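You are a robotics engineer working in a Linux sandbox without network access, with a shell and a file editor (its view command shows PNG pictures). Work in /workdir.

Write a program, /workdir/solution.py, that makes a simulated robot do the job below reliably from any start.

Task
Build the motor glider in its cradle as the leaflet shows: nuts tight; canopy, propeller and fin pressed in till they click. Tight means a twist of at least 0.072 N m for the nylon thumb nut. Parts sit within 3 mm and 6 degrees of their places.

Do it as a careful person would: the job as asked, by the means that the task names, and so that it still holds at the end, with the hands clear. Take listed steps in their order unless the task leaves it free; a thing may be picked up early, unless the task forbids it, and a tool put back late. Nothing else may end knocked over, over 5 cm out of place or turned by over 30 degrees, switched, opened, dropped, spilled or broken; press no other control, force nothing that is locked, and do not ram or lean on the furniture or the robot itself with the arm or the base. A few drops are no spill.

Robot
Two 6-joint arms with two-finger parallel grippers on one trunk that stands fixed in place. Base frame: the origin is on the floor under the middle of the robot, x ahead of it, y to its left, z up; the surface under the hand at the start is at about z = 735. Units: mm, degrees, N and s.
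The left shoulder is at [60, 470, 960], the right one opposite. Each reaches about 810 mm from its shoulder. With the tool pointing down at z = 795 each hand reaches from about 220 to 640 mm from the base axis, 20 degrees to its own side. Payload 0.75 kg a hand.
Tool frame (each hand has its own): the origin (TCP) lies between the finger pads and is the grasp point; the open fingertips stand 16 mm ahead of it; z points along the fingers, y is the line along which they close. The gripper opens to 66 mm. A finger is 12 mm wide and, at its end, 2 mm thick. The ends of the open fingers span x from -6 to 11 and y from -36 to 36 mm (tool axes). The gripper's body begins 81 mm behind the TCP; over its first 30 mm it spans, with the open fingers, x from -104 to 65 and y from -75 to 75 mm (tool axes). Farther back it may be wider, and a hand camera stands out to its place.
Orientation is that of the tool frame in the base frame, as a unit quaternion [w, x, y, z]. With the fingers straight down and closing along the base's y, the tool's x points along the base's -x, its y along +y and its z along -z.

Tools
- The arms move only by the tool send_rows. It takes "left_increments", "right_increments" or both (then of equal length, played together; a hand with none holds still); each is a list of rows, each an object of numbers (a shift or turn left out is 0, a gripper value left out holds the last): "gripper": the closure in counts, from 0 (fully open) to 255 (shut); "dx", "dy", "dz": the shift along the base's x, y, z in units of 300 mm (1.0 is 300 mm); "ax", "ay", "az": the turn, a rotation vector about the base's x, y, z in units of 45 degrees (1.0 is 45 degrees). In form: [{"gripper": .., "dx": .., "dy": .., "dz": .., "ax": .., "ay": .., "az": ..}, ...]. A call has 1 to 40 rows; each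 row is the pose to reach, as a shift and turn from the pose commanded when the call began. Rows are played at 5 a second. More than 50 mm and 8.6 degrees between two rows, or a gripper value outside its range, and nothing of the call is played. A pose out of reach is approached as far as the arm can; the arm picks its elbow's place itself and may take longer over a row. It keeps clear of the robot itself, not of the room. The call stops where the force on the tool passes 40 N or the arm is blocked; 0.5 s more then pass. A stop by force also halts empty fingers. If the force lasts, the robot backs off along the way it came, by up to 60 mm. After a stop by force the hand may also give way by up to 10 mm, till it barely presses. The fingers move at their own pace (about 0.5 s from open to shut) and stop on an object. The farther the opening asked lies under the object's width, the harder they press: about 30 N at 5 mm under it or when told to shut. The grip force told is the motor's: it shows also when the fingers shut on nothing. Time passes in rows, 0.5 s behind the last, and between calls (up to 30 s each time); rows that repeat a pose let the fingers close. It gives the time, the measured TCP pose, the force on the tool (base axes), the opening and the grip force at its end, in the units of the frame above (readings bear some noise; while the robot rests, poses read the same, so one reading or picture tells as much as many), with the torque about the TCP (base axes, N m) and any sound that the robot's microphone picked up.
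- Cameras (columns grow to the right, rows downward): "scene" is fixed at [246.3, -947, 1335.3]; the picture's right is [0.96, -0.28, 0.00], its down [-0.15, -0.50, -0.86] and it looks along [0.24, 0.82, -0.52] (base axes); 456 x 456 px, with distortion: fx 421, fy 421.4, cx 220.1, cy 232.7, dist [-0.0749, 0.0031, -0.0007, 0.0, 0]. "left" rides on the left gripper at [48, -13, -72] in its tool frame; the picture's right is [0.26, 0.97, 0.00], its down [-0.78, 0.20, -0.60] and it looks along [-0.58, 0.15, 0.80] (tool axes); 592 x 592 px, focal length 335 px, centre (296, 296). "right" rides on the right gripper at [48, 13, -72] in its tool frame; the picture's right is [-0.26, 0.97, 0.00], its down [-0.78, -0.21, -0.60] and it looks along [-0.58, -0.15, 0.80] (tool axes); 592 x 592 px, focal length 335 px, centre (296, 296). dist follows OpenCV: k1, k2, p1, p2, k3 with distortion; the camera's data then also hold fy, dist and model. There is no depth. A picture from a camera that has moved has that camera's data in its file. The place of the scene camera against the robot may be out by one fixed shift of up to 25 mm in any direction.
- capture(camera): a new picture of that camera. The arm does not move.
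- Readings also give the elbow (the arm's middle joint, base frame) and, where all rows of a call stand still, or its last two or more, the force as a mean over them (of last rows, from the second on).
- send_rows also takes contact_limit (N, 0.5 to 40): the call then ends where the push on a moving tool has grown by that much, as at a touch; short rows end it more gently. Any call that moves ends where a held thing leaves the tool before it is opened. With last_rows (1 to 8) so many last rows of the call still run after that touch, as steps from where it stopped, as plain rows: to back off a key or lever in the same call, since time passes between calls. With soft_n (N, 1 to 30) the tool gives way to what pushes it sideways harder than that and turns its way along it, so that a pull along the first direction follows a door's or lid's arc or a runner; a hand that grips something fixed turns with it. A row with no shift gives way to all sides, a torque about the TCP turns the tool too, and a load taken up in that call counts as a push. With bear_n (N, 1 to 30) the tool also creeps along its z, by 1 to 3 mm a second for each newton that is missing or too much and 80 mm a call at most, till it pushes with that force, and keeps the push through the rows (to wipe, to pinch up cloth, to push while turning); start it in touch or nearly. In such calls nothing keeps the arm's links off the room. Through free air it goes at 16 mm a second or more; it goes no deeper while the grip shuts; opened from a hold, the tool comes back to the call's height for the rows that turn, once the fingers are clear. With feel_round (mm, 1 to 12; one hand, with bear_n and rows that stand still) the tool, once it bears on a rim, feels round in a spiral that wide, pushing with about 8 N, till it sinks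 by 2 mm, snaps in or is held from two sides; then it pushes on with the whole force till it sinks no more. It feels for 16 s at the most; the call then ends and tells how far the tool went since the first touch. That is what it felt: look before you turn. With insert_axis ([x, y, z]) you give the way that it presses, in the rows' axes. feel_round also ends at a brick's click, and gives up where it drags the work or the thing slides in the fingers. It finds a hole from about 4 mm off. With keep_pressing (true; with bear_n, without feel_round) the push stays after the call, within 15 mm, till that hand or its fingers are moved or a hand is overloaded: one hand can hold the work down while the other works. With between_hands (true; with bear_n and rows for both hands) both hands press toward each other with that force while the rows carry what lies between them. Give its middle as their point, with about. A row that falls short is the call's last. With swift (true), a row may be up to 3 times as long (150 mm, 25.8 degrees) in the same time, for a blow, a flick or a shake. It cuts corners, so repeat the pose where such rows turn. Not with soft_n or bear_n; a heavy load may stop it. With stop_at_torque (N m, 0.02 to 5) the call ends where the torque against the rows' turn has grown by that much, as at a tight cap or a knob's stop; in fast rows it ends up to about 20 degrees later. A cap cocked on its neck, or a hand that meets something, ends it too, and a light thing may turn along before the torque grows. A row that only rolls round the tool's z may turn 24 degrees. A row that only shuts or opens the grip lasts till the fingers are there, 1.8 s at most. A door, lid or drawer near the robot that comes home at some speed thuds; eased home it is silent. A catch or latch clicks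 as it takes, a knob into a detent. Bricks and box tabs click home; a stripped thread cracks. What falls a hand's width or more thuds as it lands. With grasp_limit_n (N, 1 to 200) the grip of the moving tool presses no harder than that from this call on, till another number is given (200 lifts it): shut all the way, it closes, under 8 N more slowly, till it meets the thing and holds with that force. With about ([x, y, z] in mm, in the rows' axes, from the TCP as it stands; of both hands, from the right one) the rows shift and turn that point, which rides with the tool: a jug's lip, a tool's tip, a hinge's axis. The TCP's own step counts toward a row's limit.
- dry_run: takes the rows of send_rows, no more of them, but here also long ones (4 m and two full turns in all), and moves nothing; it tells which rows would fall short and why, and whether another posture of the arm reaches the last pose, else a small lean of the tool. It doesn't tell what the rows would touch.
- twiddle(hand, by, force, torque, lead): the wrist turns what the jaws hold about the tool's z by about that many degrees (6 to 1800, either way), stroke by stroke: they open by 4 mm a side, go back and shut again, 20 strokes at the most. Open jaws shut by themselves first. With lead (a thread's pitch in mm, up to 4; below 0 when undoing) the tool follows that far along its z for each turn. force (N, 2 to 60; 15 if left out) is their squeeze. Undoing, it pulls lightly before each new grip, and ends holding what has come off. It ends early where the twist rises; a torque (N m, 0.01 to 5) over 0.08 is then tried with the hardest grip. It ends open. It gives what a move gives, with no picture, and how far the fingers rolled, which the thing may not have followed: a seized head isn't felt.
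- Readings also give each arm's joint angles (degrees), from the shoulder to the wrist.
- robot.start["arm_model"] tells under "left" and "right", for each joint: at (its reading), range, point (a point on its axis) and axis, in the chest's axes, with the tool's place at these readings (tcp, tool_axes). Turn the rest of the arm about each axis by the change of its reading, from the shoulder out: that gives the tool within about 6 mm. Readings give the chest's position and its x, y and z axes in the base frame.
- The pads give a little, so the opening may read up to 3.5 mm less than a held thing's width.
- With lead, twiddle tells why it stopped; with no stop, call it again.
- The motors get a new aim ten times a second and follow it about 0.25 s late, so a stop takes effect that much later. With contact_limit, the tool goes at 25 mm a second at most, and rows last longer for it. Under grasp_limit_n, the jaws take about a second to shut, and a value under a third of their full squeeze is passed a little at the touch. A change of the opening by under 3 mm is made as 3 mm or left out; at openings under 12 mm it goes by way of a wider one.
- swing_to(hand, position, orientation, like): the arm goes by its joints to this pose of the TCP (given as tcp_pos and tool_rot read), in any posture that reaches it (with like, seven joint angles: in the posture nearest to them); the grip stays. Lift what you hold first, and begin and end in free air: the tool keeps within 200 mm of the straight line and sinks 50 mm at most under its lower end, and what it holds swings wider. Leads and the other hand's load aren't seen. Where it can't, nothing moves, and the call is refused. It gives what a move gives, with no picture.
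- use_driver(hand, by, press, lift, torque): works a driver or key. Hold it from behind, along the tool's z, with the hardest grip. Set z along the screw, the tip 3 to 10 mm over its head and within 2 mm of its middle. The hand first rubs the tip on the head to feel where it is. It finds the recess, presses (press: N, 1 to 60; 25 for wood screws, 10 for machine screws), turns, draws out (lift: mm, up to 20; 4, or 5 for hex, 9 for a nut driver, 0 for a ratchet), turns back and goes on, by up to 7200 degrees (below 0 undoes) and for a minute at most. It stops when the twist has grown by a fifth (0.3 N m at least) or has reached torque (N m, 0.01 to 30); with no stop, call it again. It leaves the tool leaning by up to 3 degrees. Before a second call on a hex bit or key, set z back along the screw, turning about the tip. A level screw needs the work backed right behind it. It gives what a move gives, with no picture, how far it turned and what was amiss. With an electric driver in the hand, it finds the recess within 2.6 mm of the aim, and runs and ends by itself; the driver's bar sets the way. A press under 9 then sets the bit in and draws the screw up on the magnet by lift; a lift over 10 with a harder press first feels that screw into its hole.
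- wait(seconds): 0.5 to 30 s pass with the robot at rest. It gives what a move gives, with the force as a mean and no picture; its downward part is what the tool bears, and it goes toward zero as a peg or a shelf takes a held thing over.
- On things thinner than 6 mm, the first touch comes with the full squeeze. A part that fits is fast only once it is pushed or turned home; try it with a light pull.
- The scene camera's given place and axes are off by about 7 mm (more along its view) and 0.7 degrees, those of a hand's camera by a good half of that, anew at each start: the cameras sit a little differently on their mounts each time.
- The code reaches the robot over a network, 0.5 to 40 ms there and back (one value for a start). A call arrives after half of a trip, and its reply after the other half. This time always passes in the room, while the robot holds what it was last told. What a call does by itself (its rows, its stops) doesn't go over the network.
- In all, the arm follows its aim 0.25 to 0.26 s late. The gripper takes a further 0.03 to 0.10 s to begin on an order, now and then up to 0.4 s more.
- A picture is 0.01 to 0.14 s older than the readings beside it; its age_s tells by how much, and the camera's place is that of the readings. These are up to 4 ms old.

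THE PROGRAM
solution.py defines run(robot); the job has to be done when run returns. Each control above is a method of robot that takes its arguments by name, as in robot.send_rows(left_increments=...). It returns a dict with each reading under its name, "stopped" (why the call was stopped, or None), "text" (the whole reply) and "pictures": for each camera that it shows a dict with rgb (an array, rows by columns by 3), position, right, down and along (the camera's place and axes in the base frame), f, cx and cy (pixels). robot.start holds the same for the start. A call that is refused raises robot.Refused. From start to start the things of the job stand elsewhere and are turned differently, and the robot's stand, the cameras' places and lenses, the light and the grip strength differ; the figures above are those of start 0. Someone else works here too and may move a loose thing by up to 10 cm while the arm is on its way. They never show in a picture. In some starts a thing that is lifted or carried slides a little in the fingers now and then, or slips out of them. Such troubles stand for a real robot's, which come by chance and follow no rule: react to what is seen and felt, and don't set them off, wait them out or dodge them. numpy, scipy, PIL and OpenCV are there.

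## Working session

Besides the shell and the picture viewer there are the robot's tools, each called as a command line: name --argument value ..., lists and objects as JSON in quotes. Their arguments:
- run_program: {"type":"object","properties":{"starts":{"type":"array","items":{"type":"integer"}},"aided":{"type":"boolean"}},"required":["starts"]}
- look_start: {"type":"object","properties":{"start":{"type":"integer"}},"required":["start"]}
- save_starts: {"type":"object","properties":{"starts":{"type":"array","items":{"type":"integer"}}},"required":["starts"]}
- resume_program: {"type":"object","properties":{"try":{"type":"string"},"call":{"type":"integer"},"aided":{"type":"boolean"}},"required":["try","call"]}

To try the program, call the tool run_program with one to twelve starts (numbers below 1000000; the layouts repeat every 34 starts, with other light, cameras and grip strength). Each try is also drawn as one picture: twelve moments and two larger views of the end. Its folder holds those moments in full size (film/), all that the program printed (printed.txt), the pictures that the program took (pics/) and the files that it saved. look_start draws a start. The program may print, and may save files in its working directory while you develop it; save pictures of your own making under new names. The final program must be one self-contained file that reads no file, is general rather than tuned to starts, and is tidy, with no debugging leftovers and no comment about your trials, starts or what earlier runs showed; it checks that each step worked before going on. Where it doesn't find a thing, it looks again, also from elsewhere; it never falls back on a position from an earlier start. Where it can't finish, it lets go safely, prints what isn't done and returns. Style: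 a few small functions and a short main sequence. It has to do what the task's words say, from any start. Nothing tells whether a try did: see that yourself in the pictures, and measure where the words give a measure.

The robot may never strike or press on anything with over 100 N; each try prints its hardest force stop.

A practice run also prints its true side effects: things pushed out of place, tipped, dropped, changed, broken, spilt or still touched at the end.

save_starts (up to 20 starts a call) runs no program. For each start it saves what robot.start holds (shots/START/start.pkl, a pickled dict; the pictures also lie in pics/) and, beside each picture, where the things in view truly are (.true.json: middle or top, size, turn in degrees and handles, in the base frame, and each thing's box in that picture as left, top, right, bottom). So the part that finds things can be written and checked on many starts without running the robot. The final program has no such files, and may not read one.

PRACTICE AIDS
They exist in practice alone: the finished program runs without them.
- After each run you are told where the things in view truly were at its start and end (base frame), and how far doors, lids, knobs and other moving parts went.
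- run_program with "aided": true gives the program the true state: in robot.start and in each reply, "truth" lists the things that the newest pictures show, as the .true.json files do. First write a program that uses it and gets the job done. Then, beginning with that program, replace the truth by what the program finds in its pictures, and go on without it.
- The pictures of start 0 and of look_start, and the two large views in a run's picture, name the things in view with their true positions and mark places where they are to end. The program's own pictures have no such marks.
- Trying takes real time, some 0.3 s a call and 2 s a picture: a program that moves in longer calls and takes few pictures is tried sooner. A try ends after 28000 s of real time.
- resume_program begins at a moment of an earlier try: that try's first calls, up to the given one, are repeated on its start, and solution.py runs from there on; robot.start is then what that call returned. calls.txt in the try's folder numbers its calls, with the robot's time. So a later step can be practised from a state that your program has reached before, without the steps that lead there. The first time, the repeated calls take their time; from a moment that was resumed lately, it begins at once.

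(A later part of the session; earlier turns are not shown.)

View /workdir/pics/m.png

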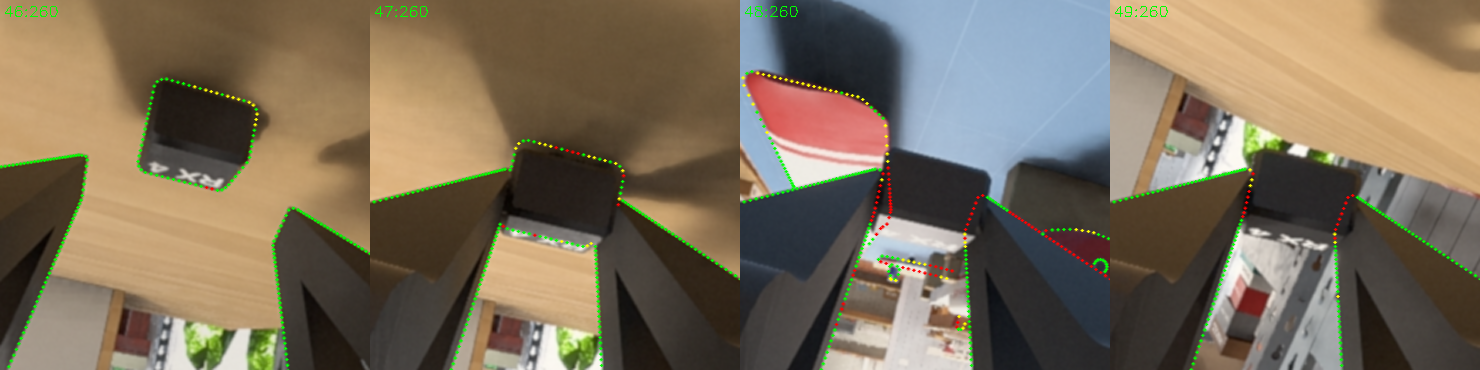

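```bash
cd /workdir; wc -l src/*; cat src/a_geom.py src/b_model.py
```

```text
   204 src/a_geom.py
   106 src/b_model.py
   260 src/c_view.py
   291 src/d_arm.py
   107 src/e_kit.py
   207 src/f_plan.py
   342 src/g_find.py
   383 src/h_job.py
   192 src/i_main.py
  2092 total
"""Builds the motor glider in its cradle.

All places are in the board's frame: the origin is the middle of the board's top, x points away from the robot, y toward
the glider's nose and z up. Units are mm, degrees and N. The hand cameras find their own place from the board's grid,
which calibrates each arm as it works; parts are measured by fitting their outlines to the pictures.
"""
import collections
import contextlib
import functools
import itertools
import re

import cv2
import numpy as np
from numpy.linalg import inv, norm
from scipy.spatial import ConvexHull

X, Y, Z = np.eye(3)
HOOKS = []  #DEV
def note(*a): [h(*a) for h in HOOKS]  #DEV


class Trouble(Exception):
    """A step did not work out."""


# ---------------------------------------------------------------- geometry

def rot(vector):
    """Rotation matrix of a rotation vector in degrees."""
    return cv2.Rodrigues(np.radians(np.asarray(vector, float)))[0]


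def rotvec(matrix):
    return np.degrees(cv2.Rodrigues(np.ascontiguousarray(matrix[:3, :3]))[0].ravel())


def pose(place=(0, 0, 0), turn=(0, 0, 0)):
    """4 x 4 pose from a place and a rotation vector or matrix."""
    result = np.eye(4)
    result[:3, :3] = turn if np.ndim(turn) == 2 else rot(turn)
    result[:3, 3] = place
    return result


def apply(frame, points):
    return np.asarray(points, float) @ frame[:3, :3].T + frame[:3, 3]


def moved(frame, step, about=None):
    """The frame shifted by step[:3] and turned by step[3:] (if given) about a point, both in the outer axes."""
    about = frame[:3, 3] if about is None else np.asarray(about, float)
    turn = rot(step[3:]) if len(step) > 3 else np.eye(3)
    return pose(about + step[:3] + turn @ (frame[:3, 3] - about), turn @ frame[:3, :3])


def between(start, end, about=None):
    """The step with which moved() takes start to end."""
    about = start[:3, 3] if about is None else np.asarray(about, float)
    change = end @ inv(start)
    return np.r_[apply(change, about) - about, rotvec(change)]


def unit(vectors):
    return vectors / np.maximum(norm(vectors, axis=-1, keepdims=True), 1e-12)


def heading(frame): return np.degrees(np.arctan2(frame[1, 0], frame[0, 0]))  #DEV
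def angle(a, b):
    return np.degrees(np.arccos(np.clip(unit(a) @ unit(b), -1, 1)))


class Solid:
    """A convex body. Its tint tells how its colour stands out from what is round it (None: its outline isn't used)."""

    def __init__(self, points, tint=None):
        hull = ConvexHull(np.asarray(points, float))
        normals = hull.equations[:, :3]
        pairs = [(i, j) for i, row in enumerate(hull.neighbors) for j in row if j > i and normals[i] @ normals[j] < 0.999999]
        self.tint = tint
        self.points = hull.points[hull.vertices]
        self.faces = hull.points[hull.simplices]
        walls = np.c_[np.r_[np.eye(3), -np.eye(3)], np.r_[-hull.max_bound, hull.min_bound]]
        self.planes = np.unique(np.r_[hull.equations, walls].round(5), axis=0)
        self.ends = np.array([hull.points[np.intersect1d(*hull.simplices[list(pair)])] for pair in pairs])
        self.sides = normals[np.array(pairs)]
        self.middle = (self.points.min(0) + self.points.max(0)) / 2
        self.radius = norm(self.points - self.middle, axis=1).max()

    def hit(self, eye, rays):
        """How far along each unit ray from the eye the body begins (inf where the ray misses it)."""
        result = np.full(len(rays), np.inf)
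        near = norm(np.cross(rays, self.middle - eye), axis=1) < self.radius
        slope = rays[near] @ self.planes[:, :3].T + 1e-12
        reach = -(self.planes[:, :3] @ eye + self.planes[:, 3]) / slope
        enter, leave = np.where(slope < 0, reach, 0).max(1), np.where(slope > 0, reach, np.inf).min(1)
        result[near] = np.where(enter < leave, enter, np.inf)
        return result

    def distance(self, points):
        """A lower bound of each point's distance from the body, negative inside."""
        return (points @ self.planes[:, :3].T + self.planes[:, 3]).max(1)

    def outline(self, eye):
        """The edges that bound the body as seen from the eye, each running with the body on its left."""
        facing = np.einsum('ijk,ik->ij', self.sides, eye - self.ends[:, 0]) > 0
        ends = self.ends[facing[:, 0] != facing[:, 1]]
        left = np.cross(ends[:, 1] - ends[:, 0], self.points.mean(0) - ends[:, 0])
        return np.where((np.sum(left * (eye - ends[:, 0]), 1) > 0)[:, None, None], ends, ends[:, ::-1])


class Mark:
    """A flat patch on a surface; its corners run anticlockwise as seen from outside.

    Where it is the top of a wall (1) or the mouth of a pocket (-1), only edges that hide their wall are used.
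    """

    def __init__(self, corners, tint, sides=None, wall=0):
        corners = np.asarray(corners, float)
        self.corners, self.tint, self.sides, self.wall = corners, tint, sides, wall
        self.normal = unit(np.cross(corners, np.roll(corners, -1, 0)).sum(0))
        self.ends = np.stack([corners, np.roll(corners, -1, 0)], 1)[slice(None) if sides is None else list(sides)]

    def at(self, frame):
        return Mark(apply(frame, self.corners), self.tint, self.sides, self.wall)

    def outline(self, eye):
        sights, walls = unit(eye - self.ends.mean(1)), unit(np.cross(self.ends[:, 1] - self.ends[:, 0], self.normal))
        return self.ends[(sights @ self.normal > 0.15) & (self.wall * np.sum(sights * walls, 1) < 0.04)]


class Shape:
    """Solids and marks in one frame."""

    def __init__(self, solids, marks=()):
        self.solids, self.marks = list(solids), list(marks)
        self.points = np.vstack([solid.points for solid in self.solids])
        self.low, self.high = self.points.min(0), self.points.max(0)
        self.middle = (self.low + self.high) / 2

    def at(self, frame):
        return Shape([Solid(apply(frame, solid.points), solid.tint) for solid in self.solids], [mark.at(frame) for mark in self.marks])

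    def cloud(self, spacing):
        """Points all over the solids' surfaces."""
        patches = [self.points]
        for face in np.vstack([solid.faces for solid in self.solids]):
            count = int(norm(face - np.roll(face, 1, 0), axis=1).max() / spacing) + 1
            a, b = np.triu_indices(count + 1)
            patches.append(np.c_[a, b - a, count - b] @ face / count)
        points = np.vstack(patches)
        return np.r_[self.points, points[np.unique((points / spacing).round(), axis=0, return_index=True)[1]]]

    def distance(self, points, slack):
        """The least room between the shape and points with a slack round each; more than 25 mm is told as 25."""
        near = np.all((points > self.low - 30) & (points < self.high + 30), 1)
        points, slack = points[near], slack[near]
        return min((solid.distance(points) - slack).min(initial=25.0) for solid in self.solids) if near.any() else 25.0


def spread(*deviations):
    return np.diag(np.square(np.array(deviations, float)))


def turned(covariance, frame):
    """A covariance of steps along the frame's own axes, for steps along the outer ones."""
    axes = np.kron(np.eye(2), frame[:3, :3])
    return axes @ covariance @ axes.T


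def corners(xs, ys, zs):
    return np.array(list(itertools.product(xs, ys, zs)), float)


def bevelled(length, width, height, bevel):
    """Corners of a box that stands on the origin, with its edges cut back."""
    half = np.array([length, width, height]) / 2
    return np.vstack([corners(*[(-s, s) for s in half - bevel * (1 - axis)]) for axis in np.eye(3)]) + half * Z


def ring(radius, x, y, z, count=20):
    turns = np.arange(count) * 2 * np.pi / count
    return np.c_[x + radius * np.cos(turns), y + radius * np.sin(turns), np.full(count, z)]


def rectangle(x, y, z, size_x, size_y):
    return np.array([(-1, -1, 0), (1, -1, 0), (1, 1, 0), (-1, 1, 0)]) * (size_x / 2, size_y / 2, 0) + (x, y, z)


def mirrored(points, axis):
    points = np.asarray(points, float)
    return np.vstack([points, points * (1 - 2 * axis)])


def lathe(profile, count):
    """Points of a body turned about y, from (y, radius) pairs."""
    return np.vstack([ring(radius, 0, 0, y, count) for y, radius in profile])[:, [0, 2, 1]]


def oval(y, half_width, low, high, roundness, turns):
    """A cross-section between a box (roundness 0) and an ellipse (1), at the given angles."""
    sides = np.c_[np.cos(np.radians(turns)), np.sin(np.radians(turns))].round(9)
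    across, up = (np.sign(sides) * np.abs(sides) ** roundness).T
    return np.c_[half_width * across, np.full(len(up), y), (high + low + (high - low) * up) / 2]
from a_geom import *  #DEV


# ---------------------------------------------------------------- the kit and the hand
# Each part is drawn as it sits in the finished glider: y toward the nose, z up.

DARK, WHITE, PALE = (-0.33, -0.33, -0.33), (0.8, 0.3, -0.1), (1.0, 0.0, -0.6)
RED, YELLOW, BLUE, ORANGE = (1.0, -0.7, -0.5), (0.6, 0.4, -1.0), (0.9, -3.0, 1.9), (1.0, -0.2, -0.8)
BOARD_HALF, BOARD_THICKNESS = np.array([195.0, 450.0]), 12.0
GRID = (np.array([-172.27, -123.05, -73.89, -24.84, 24.79, 73.93, 123.11, 172.23]),
        np.array([-422.16, -372.39, -322.61, -272.72, -223.09, -174.15, -124.38, -74.62, -24.89,
                  24.98, 74.73, 124.45, 174.16, 223.79, 272.82, 322.55, 372.27, 422.07]))
DECK, STUDS = 64.0, (50.0, 6.0)
PINCH = np.array([4.2, 0.0, 14.6])


def cylinder(radius, y, low, high, tint=None, count=10):
    return Solid(np.r_[ring(radius, 0, y, low, count), ring(radius, 0, y, high, count)], tint)


def fuselage_shape():
    stations = [(170, 22, 38), (-20, 22.1, 38), (-142.4, 11.1, 44), (-207, 9.1, 46)]
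    sections = [np.r_[corners((-w, w), [y], (DECK, keel + 8)), corners((8 - w, w - 8), [y], [keel])] for y, w, keel in stations]
    turns = np.arange(0, 360, 22.5)
    nose = np.r_[oval(170, 21.1, 37, 71.3, 0.35, turns), oval(185, 20.2, 37.2, 72.7, 0.8, turns), oval(200, 13.5, 42.5, 69.5, 1, turns)]
    saddle = np.r_[corners((-22, 22), (76.6, -22), [DECK]), corners((-20, 20), (76.6, -5), [80])]
    solids = [Solid(np.r_[a, b]) for a, b in zip(sections, sections[1:])] + [Solid(nose, RED), Solid(saddle)]
    solids += [cylinder(2, y, 80, 100) for y in STUDS] + [cylinder(2, y, DECK, 68) for y in (-153, -199)]
    rear = [(side * w, y, DECK) for side in (-1, 1) for y, w, _ in stations[1:][::-side]]
    marks = [Mark(rectangle(0, 123.5, DECK, 44.1, 93), WHITE, (1, 3), 1), Mark(rear, WHITE, range(5), 1), Mark(rectangle(0, 160, DECK, 40, 20), WHITE, [2])]
    pockets = [(136, 17, 45), (96, 15, 23), (-39, 11.9, 22.9), (-71, 11.9, 22.9), (-176, 5.6, 26.8)]
    marks += [Mark(rectangle(0, y, DECK, width, length), DARK, wall=-1) for y, width, length in pockets]
    return Shape(solids, marks + [Mark(oval(200, 3.2, 52.8, 59.2, 1, -turns), (-1.0, 0.5, 0.5))])


def blocks(*ranges):
    return Shape([Solid(corners(*block)) for block in ranges])


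def canopy_shape():
    arches = [(46, 20.7, 10.4), (33.3, 21.5, 18.9), (5.7, 21.5, 25.3), (-25.4, 21.5, 24.3), (-46, 21.2, 18)]
    return Shape([Solid(np.vstack([oval(y, w, -h, h, 0.75, np.arange(0, 181, 15)) for y, w, h in arches]), DARK)])


def propeller_shape():
    blade = np.array([(x, 6.1 + side * sweep + skin, side * chord) for x, sweep, chord in ((12, -1.9, 3.8), (29, -1.7, 5.6), (53, -0.25, 2.2))
                      for side in (-1, 1) for skin in (-0.5, 0.5)])
    spinner = lathe([(0, 13), (16.3, 13), (24, 10.7), (30.1, 6.1), (33, 1.5)], 16)
    return Shape([Solid(spinner, WHITE), Solid(lathe([(0, 2), (-9, 2), (-12, 0.8)], 8)), Solid(blade, DARK), Solid(blade * (-1, 1, -1), DARK)])


def tailplane_shape():
    outline = mirrored([(12, 30.1), (79.7, 8.1), (85.9, -2.1), (85.9, -23.9), (77.5, -29)], X[:2])
    marks = [Mark(rectangle(0, 0, 5, 5.6, 26.8), DARK), Mark(rectangle(0, -8, 5, 124.2, 34), (0.0, 0.6, 0.4), (1, 3))]
    return Shape([Solid([(x, y, z) for x, y in outline for z in (0, 5)], PALE)], marks + [Mark(ring(2.25, 0, y, 5, 10), DARK) for y in (-23, 23)])


def fin_shape():
    outline = [(29.7, 16), (-5.4, 77.9), (-12.1, 83.7), (-29.8, 83.7), (-36, 77.6), (-31.9, 16)]
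    return Shape([Solid([(x, y, z) for y, z in outline for x in (-2.5, 2.5)], RED), Solid(corners((-2.5, 2.5), (-13, 13), (0, 16)), RED)])


def wing_shape():
    half = np.array([(16, 40.1, 2.2), (16, 33.8, 7.5), (16, 16.6, 9.5), (16, -38.2, 1.2), (16, 32.3, 0),
                     (218.7, 32.8, 15.5), (218.7, 28.5, 19.7), (218.7, 16.7, 21), (218.7, -21, 14.8), (218.7, 27.4, 14.9),
                     (231, 27.2, 16.8), (231, 15.7, 18.4), (231, -11.1, 14.6)])
    marks = [Mark(ring(2.4, 0, y, 9, 10), DARK) for y in (-22, 22)] + [Mark([(-7, 30, 9), (7, 30, 9), (0, 38, 9)], RED)]
    return Shape([Solid(corners((-16, 16), (-38, 40), (0, 9)), PALE), Solid(half, PALE), Solid(half * (-1, 1, 1), PALE)], marks)


def servo_shape():
    return Shape([Solid(bevelled(11, 22, 20, 1.3), BLUE), cylinder(4.5, -5, 20, 24), Solid(corners((-9, 9), (-7.2, -2.8), (24.3, 25.7)), WHITE)])


def nut_shape():
    body = np.vstack([ring(radius, 0, 0, z, 22)[:, [1, 0, 2]] for radius, z in ((6.7, 0), (7.75, 1), (7.75, 11), (6.7, 12))])
    return Shape([Solid(body, ORANGE)], [Mark(ring(2.2, 0, 0, z, 10)[::way], (-1.0, 0.0, 0.3)) for z, way in ((12, 1), (0, -1))])


GROUND = blocks(((-250, 500), (-800, 800), (-60, -BOARD_THICKNESS)), ((-195, 195), (-450, 450), (-BOARD_THICKNESS, 0)),
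                ((-250, 500), (635, 900), (-60, 205)))
BEAM = blocks(((-100, 188), (-700, 700), (750, 837)))
STANDS = blocks(((-19, 49), (135, 155), (0, 56)), ((-19, 49), (-10, 10), (0, 56)), ((-5, 35), (-205, -185), (0, 46)),
                ((-5, 35), (-220, -208), (0, 59)), ((-15, 19), (369, 389), (0, 10)), ((89, 111), (-400, -370), (0, 10)),
                ((-29, -21), (-301, -269), (0, 10)), ((61, 69), (-301, -269), (0, 10)), ((-142, -88), (-18, 18), (0, 12)))
FUSELAGE, WING = fuselage_shape(), wing_shape()
FUSELAGE_HOME, WING_HOME = pose((15, 0, 0)), pose((-114, 0, 12), (0, 0, 90))
MAT = Mark(rectangle(0, 0, 0, 384, 894), (-1.0, -0.1, 0.9))
FINGER = (np.array([(-0.8, 0, 15), (-0.8, 1.6, 15), (9.2, 0, 14.3), (9.2, 1.6, 14.3),
                    (-19.1, 5, -36.9), (-19.1, 25.2, -36.9), (20, 5, -39.6), (20, 25.2, -39.6)]),
          np.r_[corners((-21, 19), (5, 26), [-33]), corners((-27, 25), (5, 27), (-41, -55)), corners((-22, 19), (6, 27), [-81])])
PALM = Shape(blocks(((-24, 24), (-75, 75), (-115, -81)), ((24, 50), (-24, 24), (-100, -86)), ((-106, -24), (-26, 26), (-150, -100)),
                    ((-32, 32), (-36, 36), (-230, -115))).solids
             + [Solid([(x, y, z) for x, z in ((56, -72), (67, -83), (57, -95), (45, -84)) for y in (-26, 26)])])
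FINGER_CLOUD, PALM_CLOUD = np.r_[Shape([Solid(FINGER[0])]).cloud(2.5), Shape([Solid(FINGER[1])]).cloud(6)], PALM.cloud(8)


def fingers(gap):
    return Shape([Solid((piece + gap / 2 * Y) * (1, side, 1), tint) for side in (-1, 1) for piece, tint in zip(FINGER, (DARK, None))])


@functools.lru_cache(64)
def hand_cloud(gap):
    """Points over the hand in the tool's frame, and the room that each needs beyond the fingertips'."""
    points = np.r_[mirrored(FINGER_CLOUD + gap / 2 * Y, Y), PALM_CLOUD]
    return points, np.clip(-points[:, 2] / 20, 0, 5)
```

```bash
cd /workdir; cat src/c_view.py src/d_arm.py
```

```text
from b_model import *  #DEV


# ---------------------------------------------------------------- pictures

def quality(fit):
    """The share of a fitted outline that lies on edges of the picture."""
    return fit[2] / (fit[3] + 10)


class Patch:
    """A patch of a picture, to be matched with silhouettes; what is hidden doesn't count against them."""

    def __init__(self, hull, hidden):
        margin = int(np.ptp(hull, axis=0).max() / 2) + 8
        self.corner, (width, height) = hull.min(0).astype(int) - margin, np.ptp(hull, axis=0).astype(int) + 2 * margin
        self.mask = np.zeros((height, width), 'u1')
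        self.mask = self.drawn(hull)
        outside = np.pad(hidden, margin, constant_values=True)[self.corner[1] + margin:, self.corner[0] + margin:]
        self.open = ~outside[:height, :width] | self.mask
        self.centre = self.centre_of(self.mask)

    def drawn(self, pixels):
        hull = cv2.convexHull(np.clip((pixels - self.corner) * 8, -1e5, 1e5).round().astype('i4'))
        return cv2.fillConvexPoly(np.zeros(self.mask.shape, 'u1'), hull, 1, shift=3) > 0

    def centre_of(self, mask):
        moments = cv2.moments(mask.view('u1'))
        return self.corner + np.array([moments['m10'], moments['m01']]) / max(moments['m00'], 1)

    def match(self, pixels):
        """How well the hull of some pixels covers the patch, the share of it that is in sight, and how far it lies off."""
        whole = self.drawn(pixels)
        seen = whole & self.open
        return np.sum(seen & self.mask) / np.sum(seen | self.mask), seen.sum() / max(whole.sum(), 1), self.centre_of(seen) - self.centre


class View:
    """A picture with the pose of its camera and the things that may hide others in it."""

    def __init__(self, picture, camera):
        self.rgb = cv2.GaussianBlur(picture['rgb'].astype('f4'), (0, 0), 0.7)
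        self.focal, self.centre = picture['f'], np.array([picture['cx'], picture['cy']]) - 0.5
        self.size = self.rgb.shape[0]
        self.camera, self.hand = camera, None

    @staticmethod
    def planned(camera):
        """A blank view, to work out what a hand's camera would see."""
        return View(dict(rgb=np.zeros((592, 1, 3)), f=335, cx=296, cy=296), camera)

    def project(self, points):
        local = apply(inv(self.camera), points)
        return local[..., :2] / np.maximum(local[..., 2:], 1.0) * self.focal + self.centre

    def rays(self, pixels):
        return unit(np.c_[(pixels - self.centre) / self.focal, np.ones(len(pixels))]) @ self.camera[:3, :3].T

    def on_level(self, pixels, height):
        rays = self.rays(np.atleast_2d(pixels))
        return self.camera[:3, 3] + rays * ((height - self.camera[2, 3]) / np.minimum(rays[:, 2:], -1e-3))

    def inside(self, pixels, margin):
        return np.all((pixels > margin) & (pixels < self.size - 1 - margin), -1)

    def colours(self, pixels):
        return cv2.remap(self.rgb, pixels.astype('f4'), None, cv2.INTER_LINEAR, borderMode=cv2.BORDER_REPLICATE)

    def depths(self, pixels, shape, frame):
        """For each solid of the shape, how far away it is behind each pixel."""
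        eye, rays = apply(inv(frame), self.camera[:3, 3]), self.rays(pixels) @ frame[:3, :3]
        return np.array([solid.hit(eye, rays) for solid in shape.solids])

    def across(self, points, tangents):
        """Pixels of edge points, and the unit steps in the picture that lead outward across the edge."""
        pixels = self.project(points)
        along = unit(self.project(points + 0.1 * tangents) - pixels)
        return pixels, np.c_[-along[:, 1], along[:, 0]]

    def samples(self, shape, frame, others, spacing=4.0):
        """Points on the shape's edges that are in plain sight, in its own frame, with their tangents and tints."""
        eye, found = apply(inv(frame), self.camera[:3, 3]), [np.zeros((0, 11))]
        for index, item in enumerate(shape.solids + shape.marks):
            for a, b in item.outline(eye) if item.tint is not None else ():
                count = int(min(norm(np.subtract(*self.project(apply(frame, (a, b))))) / spacing + 0.6, 150))
                shares = (np.arange(count)[:, None] + 0.5) / max(count, 1)
                found.append(np.c_[a + shares * (b - a), np.tile(np.r_[unit(b - a), item.tint, index, norm(b - a)], (count, 1))])
        found = np.vstack(found)
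        found = found[self.inside(self.project(apply(frame, found[:, :3])), 4) & (apply(inv(self.camera) @ frame, found[:, :3])[:, 2] > 5)]
        pixels, outward = self.across(apply(frame, found[:, :3]), found[:, 3:6] @ frame[:3, :3].T)
        away, owner = norm(found[:, :3] - eye, axis=1), found[:, 9].astype(int)
        keep = self.depths(pixels, shape, frame).min(0) > away - 1.5
        beyond = self.depths(pixels + 2 * outward, shape, frame)
        for index, solid in enumerate(shape.solids):
            alike = [i for i, other in enumerate(shape.solids) if other.tint == solid.tint or other.tint is None]
            keep &= (owner != index) | np.isinf(beyond[alike].min(0))
        for (other, place), side in itertools.product(others, (-3, 3)):
            keep &= self.depths(pixels + side * outward, other, place).min(0) > away - 0.5
        return found[keep, :3], found[keep, 3:6], found[keep, 6:9]

    def edges(self, pixels, outward, tints, reach):
        """Along each outward step, where the best edge of the right tint lies (nan where there is none)."""
        steps, along = np.arange(-reach - 3, reach + 3.1, 0.5), outward[:, ::-1] * (1, -1)
        lines = pixels[:, None] + steps[:, None] * outward[:, None]
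        colours = sum(self.colours(lines + side * along[:, None]) for side in (-1.2, 0, 1.2)) / 3
        logs = np.log(colours + 12)
        contrast = np.einsum('ijk,ik->ij', logs[:, 2:-10] - logs[:, 10:-2], tints)
        slope = norm(colours[:, 6:-4] - colours[:, 4:-6], axis=2)
        before, here, after = slope[:, :-2], slope[:, 1:-1], slope[:, 2:]
        offsets = steps[6:-6]
        score = np.where((here >= before) & (here > after) & (here > 4) & (contrast > 0.1), np.minimum(contrast, 0.7), 0)
        score *= np.exp(-(offsets / reach) ** 2)
        rows, best = np.arange(len(pixels)), score.argmax(1)
        before, here, after = before[rows, best], here[rows, best], after[rows, best]
        exact = offsets[best] + 0.25 * (after - before) / np.maximum(2 * here - before - after, 1e-6)
        return np.where(score[rows, best] > 0, exact, np.nan)

    def contrasts(self, shape, frame, shifts):
        """How well the shape's outline stands out with the shape shifted along its own axes by each of these."""
        points, tangents, tints = self.samples(shape, frame, ())
        if len(points) < 6:
            return np.zeros(len(shifts))
        _, outward = self.across(apply(frame, points), tangents @ frame[:3, :3].T)
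        pixels = self.project(apply(frame, points + shifts[:, None]))
        inner, outer = [np.log(self.colours(pixels + side * outward) + 12) for side in (-4, 4)]
        return np.clip(np.sum((inner - outer) * tints, 2), 0, 0.5).mean(1)

    def fit(self, shape, frame, doubt, others=(), reaches=(8, 4, 2), about=None):
        """Moves a shape from a guessed pose until its edges lie on the picture's.

        doubt is the guess's covariance for a step about the given point. Returns the pose, its covariance, the number
        of edge points that agree and the number that should be in sight.
        """
        about, guess = frame[:3, 3] if about is None else about, frame
        prior = weight = inv(doubt)
        agree = np.zeros(0, bool)
        for reach in reaches:
            points, tangents, tints = self.samples(shape, frame, others)
            if len(points) < 6:
                return guess, doubt, 0, len(points)
            pixels, outward = self.across(apply(frame, points), tangents @ frame[:3, :3].T)
            offsets = self.edges(pixels, outward, tints, reach)
            seen = np.isfinite(offsets)
            targets = pixels + outward * np.nan_to_num(offsets)[:, None]
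            for scale in np.maximum(reach * np.array([1, 0.5, 0.35, 0.25]), 0.6):
                world, done = apply(frame, points), between(guess, frame, about)
                pixels, local = self.project(world), apply(inv(self.camera), world)
                miss = np.sum((pixels - targets) * outward, 1)
                pull = np.c_[outward, -np.sum(outward * local[:, :2], 1) / local[:, 2]] * self.focal / local[:, 2:] @ self.camera[:3, :3].T
                slopes = np.c_[pull, np.radians(np.cross(world - about - done[:3], pull))]
                trust = seen / (1 + (miss / scale) ** 2) ** 2 / max(reach / 2, 1) ** 2
                weight = slopes.T @ (slopes * trust[:, None]) + prior
                frame = moved(frame, -np.linalg.solve(weight, slopes.T @ (trust * miss) + prior @ done), about + done[:3])
            agree = seen & (np.abs(miss) < 1.2)
        return frame, inv(weight), int(agree.sum()), len(agree)

    def seek(self, shape, frames, shifts):
        """Of some poses, each shifted by each of some steps, the one at which the shape's outline stands out best."""
        scores = np.array([self.contrasts(shape, frame, shifts @ frame[:3, :3]) for frame in frames])
        best, shift = np.unravel_index(scores.argmax(), scores.shape)
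        return moved(frames[best], shifts[shift])

    def slide(self, shape, frame, others, shifts):
        """For each of some shifts along a shape's y, how many points of its crosswise edges lie on edges of the picture."""
        samples = np.hstack(self.samples(shape, frame, others))
        points, tangents, tints = np.hsplit(samples[np.abs(samples[:, 4]) < 0.7], 3)
        if len(points) == 0:
            return np.zeros(len(shifts))
        offsets = [self.edges(*self.across(apply(frame, points + shift * Y), tangents @ frame[:3, :3].T), tints, 2) for shift in shifts]
        return np.sum(np.abs(offsets) < 1.5, 1)

    def cover(self, things):
        """The pixels behind which these things lie, with a margin."""
        coarse = np.argwhere(np.ones((self.size // 4,) * 2))[:, ::-1] * 4 + 1.5
        hit = np.any([np.isfinite(self.depths(coarse, *thing).min(0)) for thing in things], 0).reshape(self.size // 4, -1)
        return cv2.dilate(np.kron(hit, np.ones((4, 4), 'u1')), np.ones((5, 5), 'u1')) > 0

    def patches(self, shade, blocked, bridge):
        """Outlines of compact patches in a map, bridging gaps that wide, each cut out at the level where its border is sharpest."""
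        shade, found, kept = cv2.morphologyEx(np.where(blocked, 0, shade), cv2.MORPH_CLOSE, cv2.getStructuringElement(2, (bridge, bridge))), [], []
        slope = np.hypot(*np.gradient(shade)) * (cv2.dilate(blocked.astype('u1'), np.ones((3, 3), 'u1')) == 0)
        for level in np.arange(0.2, 2.2, 0.1):
            for border in cv2.findContours((shade > level).astype('u1'), cv2.RETR_LIST, cv2.CHAIN_APPROX_NONE)[0]:
                hull = cv2.convexHull(border)[:, 0].astype('f4')
                if -cv2.contourArea(border, True) > max(40, 0.6 * cv2.contourArea(hull)):
                    found.append((slope[border[:, 0, 1], border[:, 0, 0]].mean(), hull))
        for sharpness, hull in sorted(found, key=lambda entry: -entry[0]):
            if sharpness > 0.03 and all(cv2.intersectConvexConvex(hull, other)[0] < 0.6 * max(map(cv2.contourArea, (hull, other))) for other in kept):
                kept.append(hull)
        return kept

    def board_mask(self):
        red, green, blue = np.moveaxis(cv2.GaussianBlur(self.rgb, (0, 0), 1.0) + 2, 2, 0)
        return (blue > 1.25 * red) & (blue < 3.4 * red) & (green > 1.1 * red) & (blue > 1.08 * green) & (blue < 1.85 * green) & (blue > 40)

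    def grid_lines(self):
        """Pixels on the middle of the board's thin pale lines, and the lines' directions there."""
        mask = cv2.erode(self.board_mask().astype('u1'), np.ones((9, 9), 'u1')) > 0
        if mask.sum() < 500:
            return np.zeros((0, 2)), np.zeros((0, 2))
        smooth = cv2.GaussianBlur(np.log(self.rgb[..., 0] + self.rgb[..., 1] + 10), (0, 0), 1.2)
        dx, dy = cv2.Sobel(smooth, -1, 1, 0) / 8, cv2.Sobel(smooth, -1, 0, 1) / 8
        xx, xy, yy = [cv2.GaussianBlur(cv2.Sobel(a, -1, i, 1 - i) / 8, (0, 0), 0.6) for a, i in ((dx, 1), (dx, 0), (dy, 0))]
        strength = np.hypot((xx - yy) / 2, xy)
        crest = np.maximum(strength - (xx + yy) / 2, 0) * mask
        cos2, sin2, total = [cv2.GaussianBlur(a * crest, (0, 0), 3) for a in ((yy - xx) / 2, -xy, strength)]
        nx, ny = np.cos(np.arctan2(sin2, cos2) / 2), np.sin(np.arctan2(sin2, cos2) / 2)
        bend = xx * nx * nx + 2 * xy * nx * ny + yy * ny * ny
        shift = -(dx * nx + dy * ny) / np.minimum(bend, -1e-6)
        on = mask & (bend < -3.5 * np.median(np.abs(bend[mask]))) & (np.abs(shift) < 0.55) & (np.hypot(cos2, sin2) > 0.7 * total)
        _, labels, boxes, _ = cv2.connectedComponentsWithStats(cv2.dilate(on.astype('u1'), np.ones((3, 3), 'u1')))
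        on &= (np.hypot(boxes[:, 2], boxes[:, 3]) > 14)[labels]
        return np.argwhere(on)[:, ::-1] + shift[on][:, None] * np.c_[nx[on], ny[on]], np.c_[-ny[on], nx[on]]

    def find_board(self, landmarks, doubt, hand):
        """Corrects a camera pose that is far off by the outlines of the board and the big things on it.

        Returns the pose's covariance, or None where they don't fit.
        """
        sparse = np.argwhere(np.ones((self.size // 10,) * 2))[:, ::-1] * 10
        sparse = sparse[(self.rays(sparse)[:, 2] < -0.4) & (self.rgb[sparse[:, 1], sparse[:, 0]].max(1) > 60)]
        votes, spots = np.where(self.board_mask()[sparse[:, 1], sparse[:, 0]], 1, -0.5), self.on_level(sparse, 0)
        shifts, eye, tries = np.arange(-250, 251, 5), self.camera[:3, 3], []
        odds = np.add.outer(shifts ** 2 / doubt[0, 0], shifts ** 2 / doubt[1, 1])
        for turn in range(-12, 13, 2):
            turned_spots = (spots - eye) @ rot(turn * Z).T + eye
            on_x, on_y = [1.0 * (np.abs(turned_spots[:, i] + shifts[:, None]) < BOARD_HALF[i]) for i in (0, 1)]
            scores = on_x * votes @ on_y.T - odds - turn ** 2 / doubt[5, 5]
            i, j = np.unravel_index(scores.argmax(), scores.shape)
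            tries.append((scores[i, j], np.array([shifts[i], shifts[j], 0, 0, 0, turn])))
        shifted = moved(self.camera, max(tries, key=lambda entry: entry[0])[1])
        tilted = [moved(shifted, (0, 0, 0, *tilt, 0), shifted[:3, 3] * (1, 1, 0)) for tilt in ((0, 0), (3, 3), (3, -3), (-3, 3), (-3, -3))]
        fits = [self.fit(landmarks, self.camera @ inv(camera), doubt, [hand], (32, 20, 12, 6, 3, 2), eye) for camera in [self.camera] + tilted]
        frame, sure, agree, expected = max(fits, key=lambda fit: fit[2])
        self.camera = inv(frame) @ self.camera
        return 4 * sure + spread(1, 1, 1, 0.2, 0.2, 0.2) if agree > max(100, 0.6 * expected) else None

    def fit_grid(self, doubt):
        """Refines the camera's pose from the grid; returns the weight of that measurement, or None if there is none."""
< truncated lines 240-278 >
... * fore[:, 2] + HAND * hand[:, 2], hand)


def joints_for(tools):
    """Joint angles for one or many tool poses; out of reach the arm is stretched toward them."""
    wrist = tools[..., :3, 3] - HAND * tools[..., :3, 2]
    (x, y, z), far, upper, crook = np.moveaxis(wrist, -1, 0), norm(wrist, axis=-1), norm(UPPER_ARM), np.arctan2(*UPPER_ARM[::2])
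    waist = np.arctan2(y, x)
    shoulder = np.arctan2(np.hypot(x, y), z) - np.arccos(np.clip((far ** 2 + upper ** 2 - FOREARM ** 2) / (2 * upper * far), -1, 1)) - crook
    elbow = np.arccos(np.clip((far ** 2 - upper ** 2 - FOREARM ** 2) / (2 * upper * FOREARM), -1, 1)) + crook
    (cw, cp), (sw, sp) = np.cos([waist, shoulder + elbow])[..., None], np.sin([waist, shoulder + elbow])[..., None]
    out, side, up = cw * tools[..., 0, :3] + sw * tools[..., 1, :3], cw * tools[..., 1, :3] - sw * tools[..., 0, :3], tools[..., 2, :3]
    down, along = cp * out - sp * up, sp * out + cp * up
    return np.degrees(np.stack([waist, shoulder, elbow, np.arctan2(side[..., 2], down[..., 2]), np.arccos(np.clip(along[..., 2], -1, 1)),
                                np.arctan2(along[..., 1], -along[..., 0])], -1))


def strain(joints, slack=0):
    """How awkward a posture is: it grows near the joints' ends and as the arm stretches, and is inf out of reach."""
    spare = np.minimum(joints - LOWEST, HIGHEST - joints).min(-1) + slack
    return np.where(spare > 0, 8 / (np.abs(spare) + 4) + (np.maximum(52 - joints[..., 2], 0) / 12) ** 2, np.inf)


def slopes(function, values, about=None):
    """How the pose that a function gives changes with each of its values."""
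    here = function(values)
    return np.array([between(here, function(values + step), about) for step in 0.01 * np.eye(len(values))]).T / 0.01


def subdivided(path, shift=32.0, turn=7.0):
    """A path of joint angles in steps that move the tool by no more than these."""
    result = []
    for start, end in zip(path, path[1:]):
        tools = [tool_for(joints) for joints in np.linspace(start, end, 7)]
        steps = np.array([between(a, b) for a, b in zip(tools, tools[1:])])
        count = 6 * max(norm(steps[:, :3], axis=1).max() / shift, norm(steps[:, 3:], axis=1).max() / turn)
        result += list(np.linspace(start, end, int(count) + 2)[1:])
    return np.array(result)


def as_rows(steps):
    return [dict(zip(('dx', 'dy', 'dz', 'ax', 'ay', 'az'), step)) for step in (np.array(steps) / (300, 300, 300, 45, 45, 45)).tolist()]


def camera_of(picture):
    return pose(picture['position'], np.array([picture['right'], picture['down'], picture['along']]).T)


class Arm:
    """One arm with its hand and camera. It learns how its readings differ from where the hand truly is."""

    def __init__(self, robot, side, sounds):
        self.robot, self.side, self.sounds = robot, side, sounds
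        self.shoulder = np.add(robot.start['chest position'], robot.start['arm_model'][side]['point'][1])
        self.rest = np.array([-8 if side == 'left' else 8, -8, 95, 0, 85, 0])
        self.errors = np.zeros(24)
        self.error_doubt = spread(40, 40, 8, 0.7, 0.7, 0.7, 0.7, 0.7, 0.7, 3, 3, 3, 1, 1, 1, 0.4, 0.4, 0.4, *np.sqrt(np.diag(SCATTER)))
        self.read(robot.start)
        self.mount = self.nominal_mount = inv(tool_for(self.joints)) @ pose(-self.shoulder) @ camera_of(robot.start['pictures'][side])
        self.mount_quality, self.looked_from, self.located = 0, self.joints, False
        self.load = self.hold = self.aim = self.mat_colour = None

    def read(self, reply):
        w, *axis = reply[self.side + '_tool_rot']
        turn = 2 * np.degrees(np.arctan2(norm(axis), w)) * unit(np.array(axis))
        self.joints = joints_for(pose(reply[self.side + '_tcp_pos'] - self.shoulder, turn))
        self.gap, self.squeeze = reply[self.side + '_finger_gap'], reply[self.side + '_grip_force']
        self.force, self.clicked = np.array(reply[self.side + '_wrist_force']), self.listen(reply) > 0
        self.moment = np.array(reply[self.side + '_moment'])  #DEV
        return reply

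    def listen(self, reply):
        """Notes how many more parts were heard to snap in than to pop out."""
        heard = str(reply.get('heard'))
        clicks = len(re.findall('snap|click', heard)) - heard.count('pop')
        if clicks:
            self.sounds[reply['time']] = clicks
        return clicks

    def ends(self, errors):
        """What the errors put before and behind the chain of joints; the last six hold only near the present posture."""
        tip = errors[12:18] + errors[18:]
        return pose(self.shoulder - (520, 0, 747) + errors[:3], errors[3:6]), pose(tip[:3], tip[3:])

    def tool_at(self, joints, errors=None):
        errors = self.errors if errors is None else errors
        base, tip = self.ends(errors)
        return base @ tool_for(joints + errors[6:12]) @ tip

    def joints_at(self, tools):
        base, tip = self.ends(self.errors)
        return joints_for(inv(base) @ tools @ inv(tip)) - self.errors[6:12]

    @property
    def tool(self):
        return self.tool_at(self.joints)

    @property
    def hand(self):
        return fingers(self.gap), self.tool

    def cloud(self, gap):
        """Points over the hand and what it holds, in the tool's frame."""
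        return np.r_[hand_cloud(gap)[0][::3], np.zeros((0, 3)) if self.load is None else apply(self.hold, self.load.cloud)]

    @property
    def parked(self):
        return norm(self.joints - self.rest) < 6

    @property
    def board(self):
        """The board's pose in the robot's base frame."""
        return inv(self.ends(self.errors)[0] @ pose(-self.shoulder))

    def board_moved(self, shift, roughness=1.0):
        """Allows for a move of the board that is known only roughly."""
        levers = np.zeros((24, 3))
        levers[:2, :2], levers[:3, 2], levers[5, 2] = np.eye(2), np.radians(np.cross(Z, self.ends(self.errors)[0][:3, 3])), 1
        self.errors[:3] -= shift
        self.error_doubt = self.error_doubt + levers @ spread(*roughness * np.array([20, 15, 3])) @ levers.T

    # ------------------------------------------------------------ seeing

    def capture(self):
        reply = self.robot.capture(camera=self.side)
        self.listen(reply)
        return reply['pictures'][self.side]

    def camera_at(self, errors):
        return self.tool_at(self.joints, errors) @ self.mount

    def look(self, picture=None, landmarks=None):
        """Takes a picture, and improves the arm's calibration by what it shows of the board."""
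        picture = picture or self.capture()
        kept = np.r_[np.ones(18), np.full(6, 0.97 * np.exp(-norm(self.joints - self.looked_from) / 40))]
        self.errors, self.error_doubt, self.looked_from = kept * self.errors, np.outer(kept, kept) * self.error_doubt, self.joints
        self.error_doubt[18:, 18:] += (1 - kept[-1] ** 2) * SCATTER
        view, change = View(picture, self.camera_at(self.errors)), slopes(self.camera_at, self.errors)
        doubt = change @ self.error_doubt @ change.T + SCATTER
        if landmarks and (np.diag(doubt)[:3].max() > 7 ** 2 or np.diag(doubt)[3:].max() > 1.5 ** 2):
            doubt = view.find_board(landmarks, doubt, (fingers(self.gap - 6), self.tool))
        weight = view.fit_grid(doubt) if doubt is not None and self.mount_quality else None
        self.located = weight is not None
        if self.located:
            self.mat_colour = np.median(np.log(view.rgb[view.board_mask()] + 8), 0)
            self.calibrate(view.camera, inv(weight) + SCATTER / 100)
        view.camera, view.hand = self.camera_at(self.errors), self.hand
        return view

    def calibrate(self, camera, doubt):
        """Fits the errors to a pose that the camera is measured to have."""
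        before = self.errors
        for _ in range(3):
            change = slopes(self.camera_at, self.errors)
            gain = self.error_doubt @ change.T @ inv(change @ self.error_doubt @ change.T + doubt)
            self.errors = before + gain @ (between(self.camera_at(self.errors), camera) + change @ (self.errors - before))
        self.error_doubt = self.error_doubt - gain @ change @ self.error_doubt
        self.error_doubt = (self.error_doubt + self.error_doubt.T) / 2

    def find_fingers(self, picture):
        """Measures where the camera sits on the hand, unless an earlier picture showed the fingers better."""
        view, shape, shifts, fits = View(picture, self.nominal_mount), fingers(self.gap), corners(*3 * [np.linspace(-9, 9, 13)]), []
        scores = view.contrasts(shape, pose(), shifts)
        for _ in range(6):
            shift = shifts[scores.argmax()]
            scores[norm(shifts - shift, axis=1) < 3] = 0
            fits.append(view.fit(shape, pose(shift), spread(4, 4, 4, 0.4, 0.4, 0.4), reaches=(6, 4, 2)))
        best = max(fits, key=quality)
        note('fingers', best[2:], between(pose(), best[0]))  #DEV
        if quality(best) > max(0.8, self.mount_quality + 0.02):
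            self.mount, self.mount_quality = inv(best[0]) @ self.nominal_mount, quality(best)

    # ------------------------------------------------------------ moving

    def holds(self):
        least = self.width / 4 if self.load.foam else self.width - 4.5
        return self.squeeze > 1 and least < self.gap < self.width + 3

    def rows(self, steps, gap=None, **options):
        """Sends shifts and turns from the pose last commanded, and gives the reason if the call was stopped."""
        rows = as_rows(steps)
        for row, opening in zip(rows, () if gap is None else np.broadcast_to(gap, len(rows))):
            row['gripper'] = int(np.clip((66.2 - opening) / 0.2612, 0, 255)) if opening else 255
        try:
            reply = self.read(self.robot.send_rows(**{self.side + '_increments': rows}, **options))
        except self.robot.Refused as refusal:
            raise Trouble(str(refusal)) from None
        if self.aim is not None:
            self.aim = tool_for(self.joints) if reply['stopped'] else moved(self.aim, steps[-1])
        if self.load is not None and self.load.clicks and self.clicked:
            self.load.clicked = True
        return reply['stopped'] or ''

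    def step(self, steps, gap=None, **options):
        """Plays rows to their end. Foam that gives in the grip is reported as lost; then the rest is sent again."""
        start = tool_for(self.joints) if self.aim is None else self.aim
        stopped = self.rows(steps, gap, **options)
        if 'left the tool' in stopped and (self.load is None or self.holds()):
            rest, row = np.array([between(tool_for(self.joints), moved(start, step)) for step in steps]), int(re.search(r'\d+', stopped)[0])
            done = min(range(max(row - 3, 1), row + 1), key=lambda index: norm(rest[index - 1]))
            if done < len(rest):
                self.step(rest[done:], gap)
        elif stopped and 'reach' not in stopped and 'short' not in stopped:
            raise Trouble(stopped)

    def send(self, aims, gap=None, touching=False):
        """Sends joint angles. In free air the arm is taken to be where it was last sent; in touch its aim is kept track of."""
        start = tool_for(self.joints) if self.aim is None else self.aim
        self.aim = start if touching else None
        self.step([between(start, tool_for(aim)) for aim in aims], gap)

    def play(self, path, gap=None):
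        """Goes through joint angles from where the arm is now, a little ahead of them to overcome friction."""
        lead = STICTION * np.tanh(np.diff(np.vstack([self.joints, path]), axis=0) / 0.1)
        self.send(np.vstack([path + lead, path[-1] + lead[-1], path[-1]]), gap)

    def follow(self, path, gap=None):
        """Goes along a path of any length through free air."""
        path = subdivided([self.joints, *path])
        while len(path):
            turns = [norm(rotvec(tool_for(joints) @ inv(tool_for(self.joints)))) for joints in path[:36]]
            count = int(np.sum(np.maximum.accumulate(turns) < 150))
            self.play(path[:count], gap)
            path = path[count:]
            path = subdivided([self.joints, *path], 40, 8) if len(path) else path

    def glide(self, goal, gap=None):
        """Goes to a tool pose near by on a straight line."""
        start, change = self.tool, between(self.tool, goal)
        count = int(max(norm(change[:3]) / 10, norm(change[3:]) / 5)) + 1
        path = self.joints_at(np.array([moved(start, change * share) for share in np.linspace(0, 1, count + 1)[1:]]))
        path[:, 2] = np.maximum(path[:, 2], 17)
        self.play(path, gap)

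    def close_in(self, goal, straight, way=Z, gap=None):
        """Backs off and comes to a pose, on a straight line for the last stretch.

        The joints always arrive from the same side, so friction shifts them alike each time and a repeat makes up for it.
        """
        axes = self.ends(self.errors)[0][:3, :3]
        step, way = (between(self.tool, goal).reshape(2, 3) @ axes).ravel(), way @ axes
        aside = rot(self.joints[0] * Z) @ (-9, 8, 14) + 8 * (way - way[2] * Z)
        clear, top = max(straight + step[:3] @ way, 0) * way, step + np.r_[straight * way + aside, 0, 0, 0]
        start = np.r_[clear, 0, 0, 0]
        count = int(max(norm((top - start)[:3]) / 20, norm(top[3:]) / 4)) + 2
        rows = [start] * (1 + int(norm(clear) / 10)) if clear.any() else []
        rows = [row * (index + 1) / len(rows) for index, row in enumerate(rows)] + [*np.linspace(start, top, count)[1:], top, top]
        rows += [top - np.r_[share * aside, 0, 0, 0] for share in (0.3, 0.55, 0.8)]
        slow = min(straight, 18)
        heights = np.r_[np.arange(straight, slow, -7), np.linspace(slow, 0, int(slow / 3) + 2)]
        rows += [step + np.r_[height * way, 0, 0, 0] for height in heights]
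        self.step(rows, gap)

    def miss(self, goal, point):
        """How far a point that rides with the tool is from its mark at the goal, and how far the tool is turned."""
        return between(goal, self.tool, point)

    def pushing(self, tool, force, point):
        """The joint angles to aim for so that the tool, if it is held up at a pose, pushes with a force at a point."""
        joints = self.joints_at(tool)
        return joints + np.degrees(slopes(self.tool_at, joints, point)[:3].T @ force) / STIFFNESS

    def push(self, goal, force, point, rows=4):
        start, end = self.joints if self.aim is None else joints_for(self.aim), self.pushing(goal, force, point)
        count = max(rows, len(subdivided([start, end], 25, 5)))
        self.send([*np.linspace(start, end, count + 1)[1:], end], touching=True)

    def relax(self):
        """Takes back whatever the arm aims beyond where it is."""
        if self.aim is not None:
            self.send(subdivided([joints_for(self.aim), self.joints], 15, 3))

    def grip(self, gap, force=200):
        self.step([np.zeros(6)], gap, grasp_limit_n=force)
```

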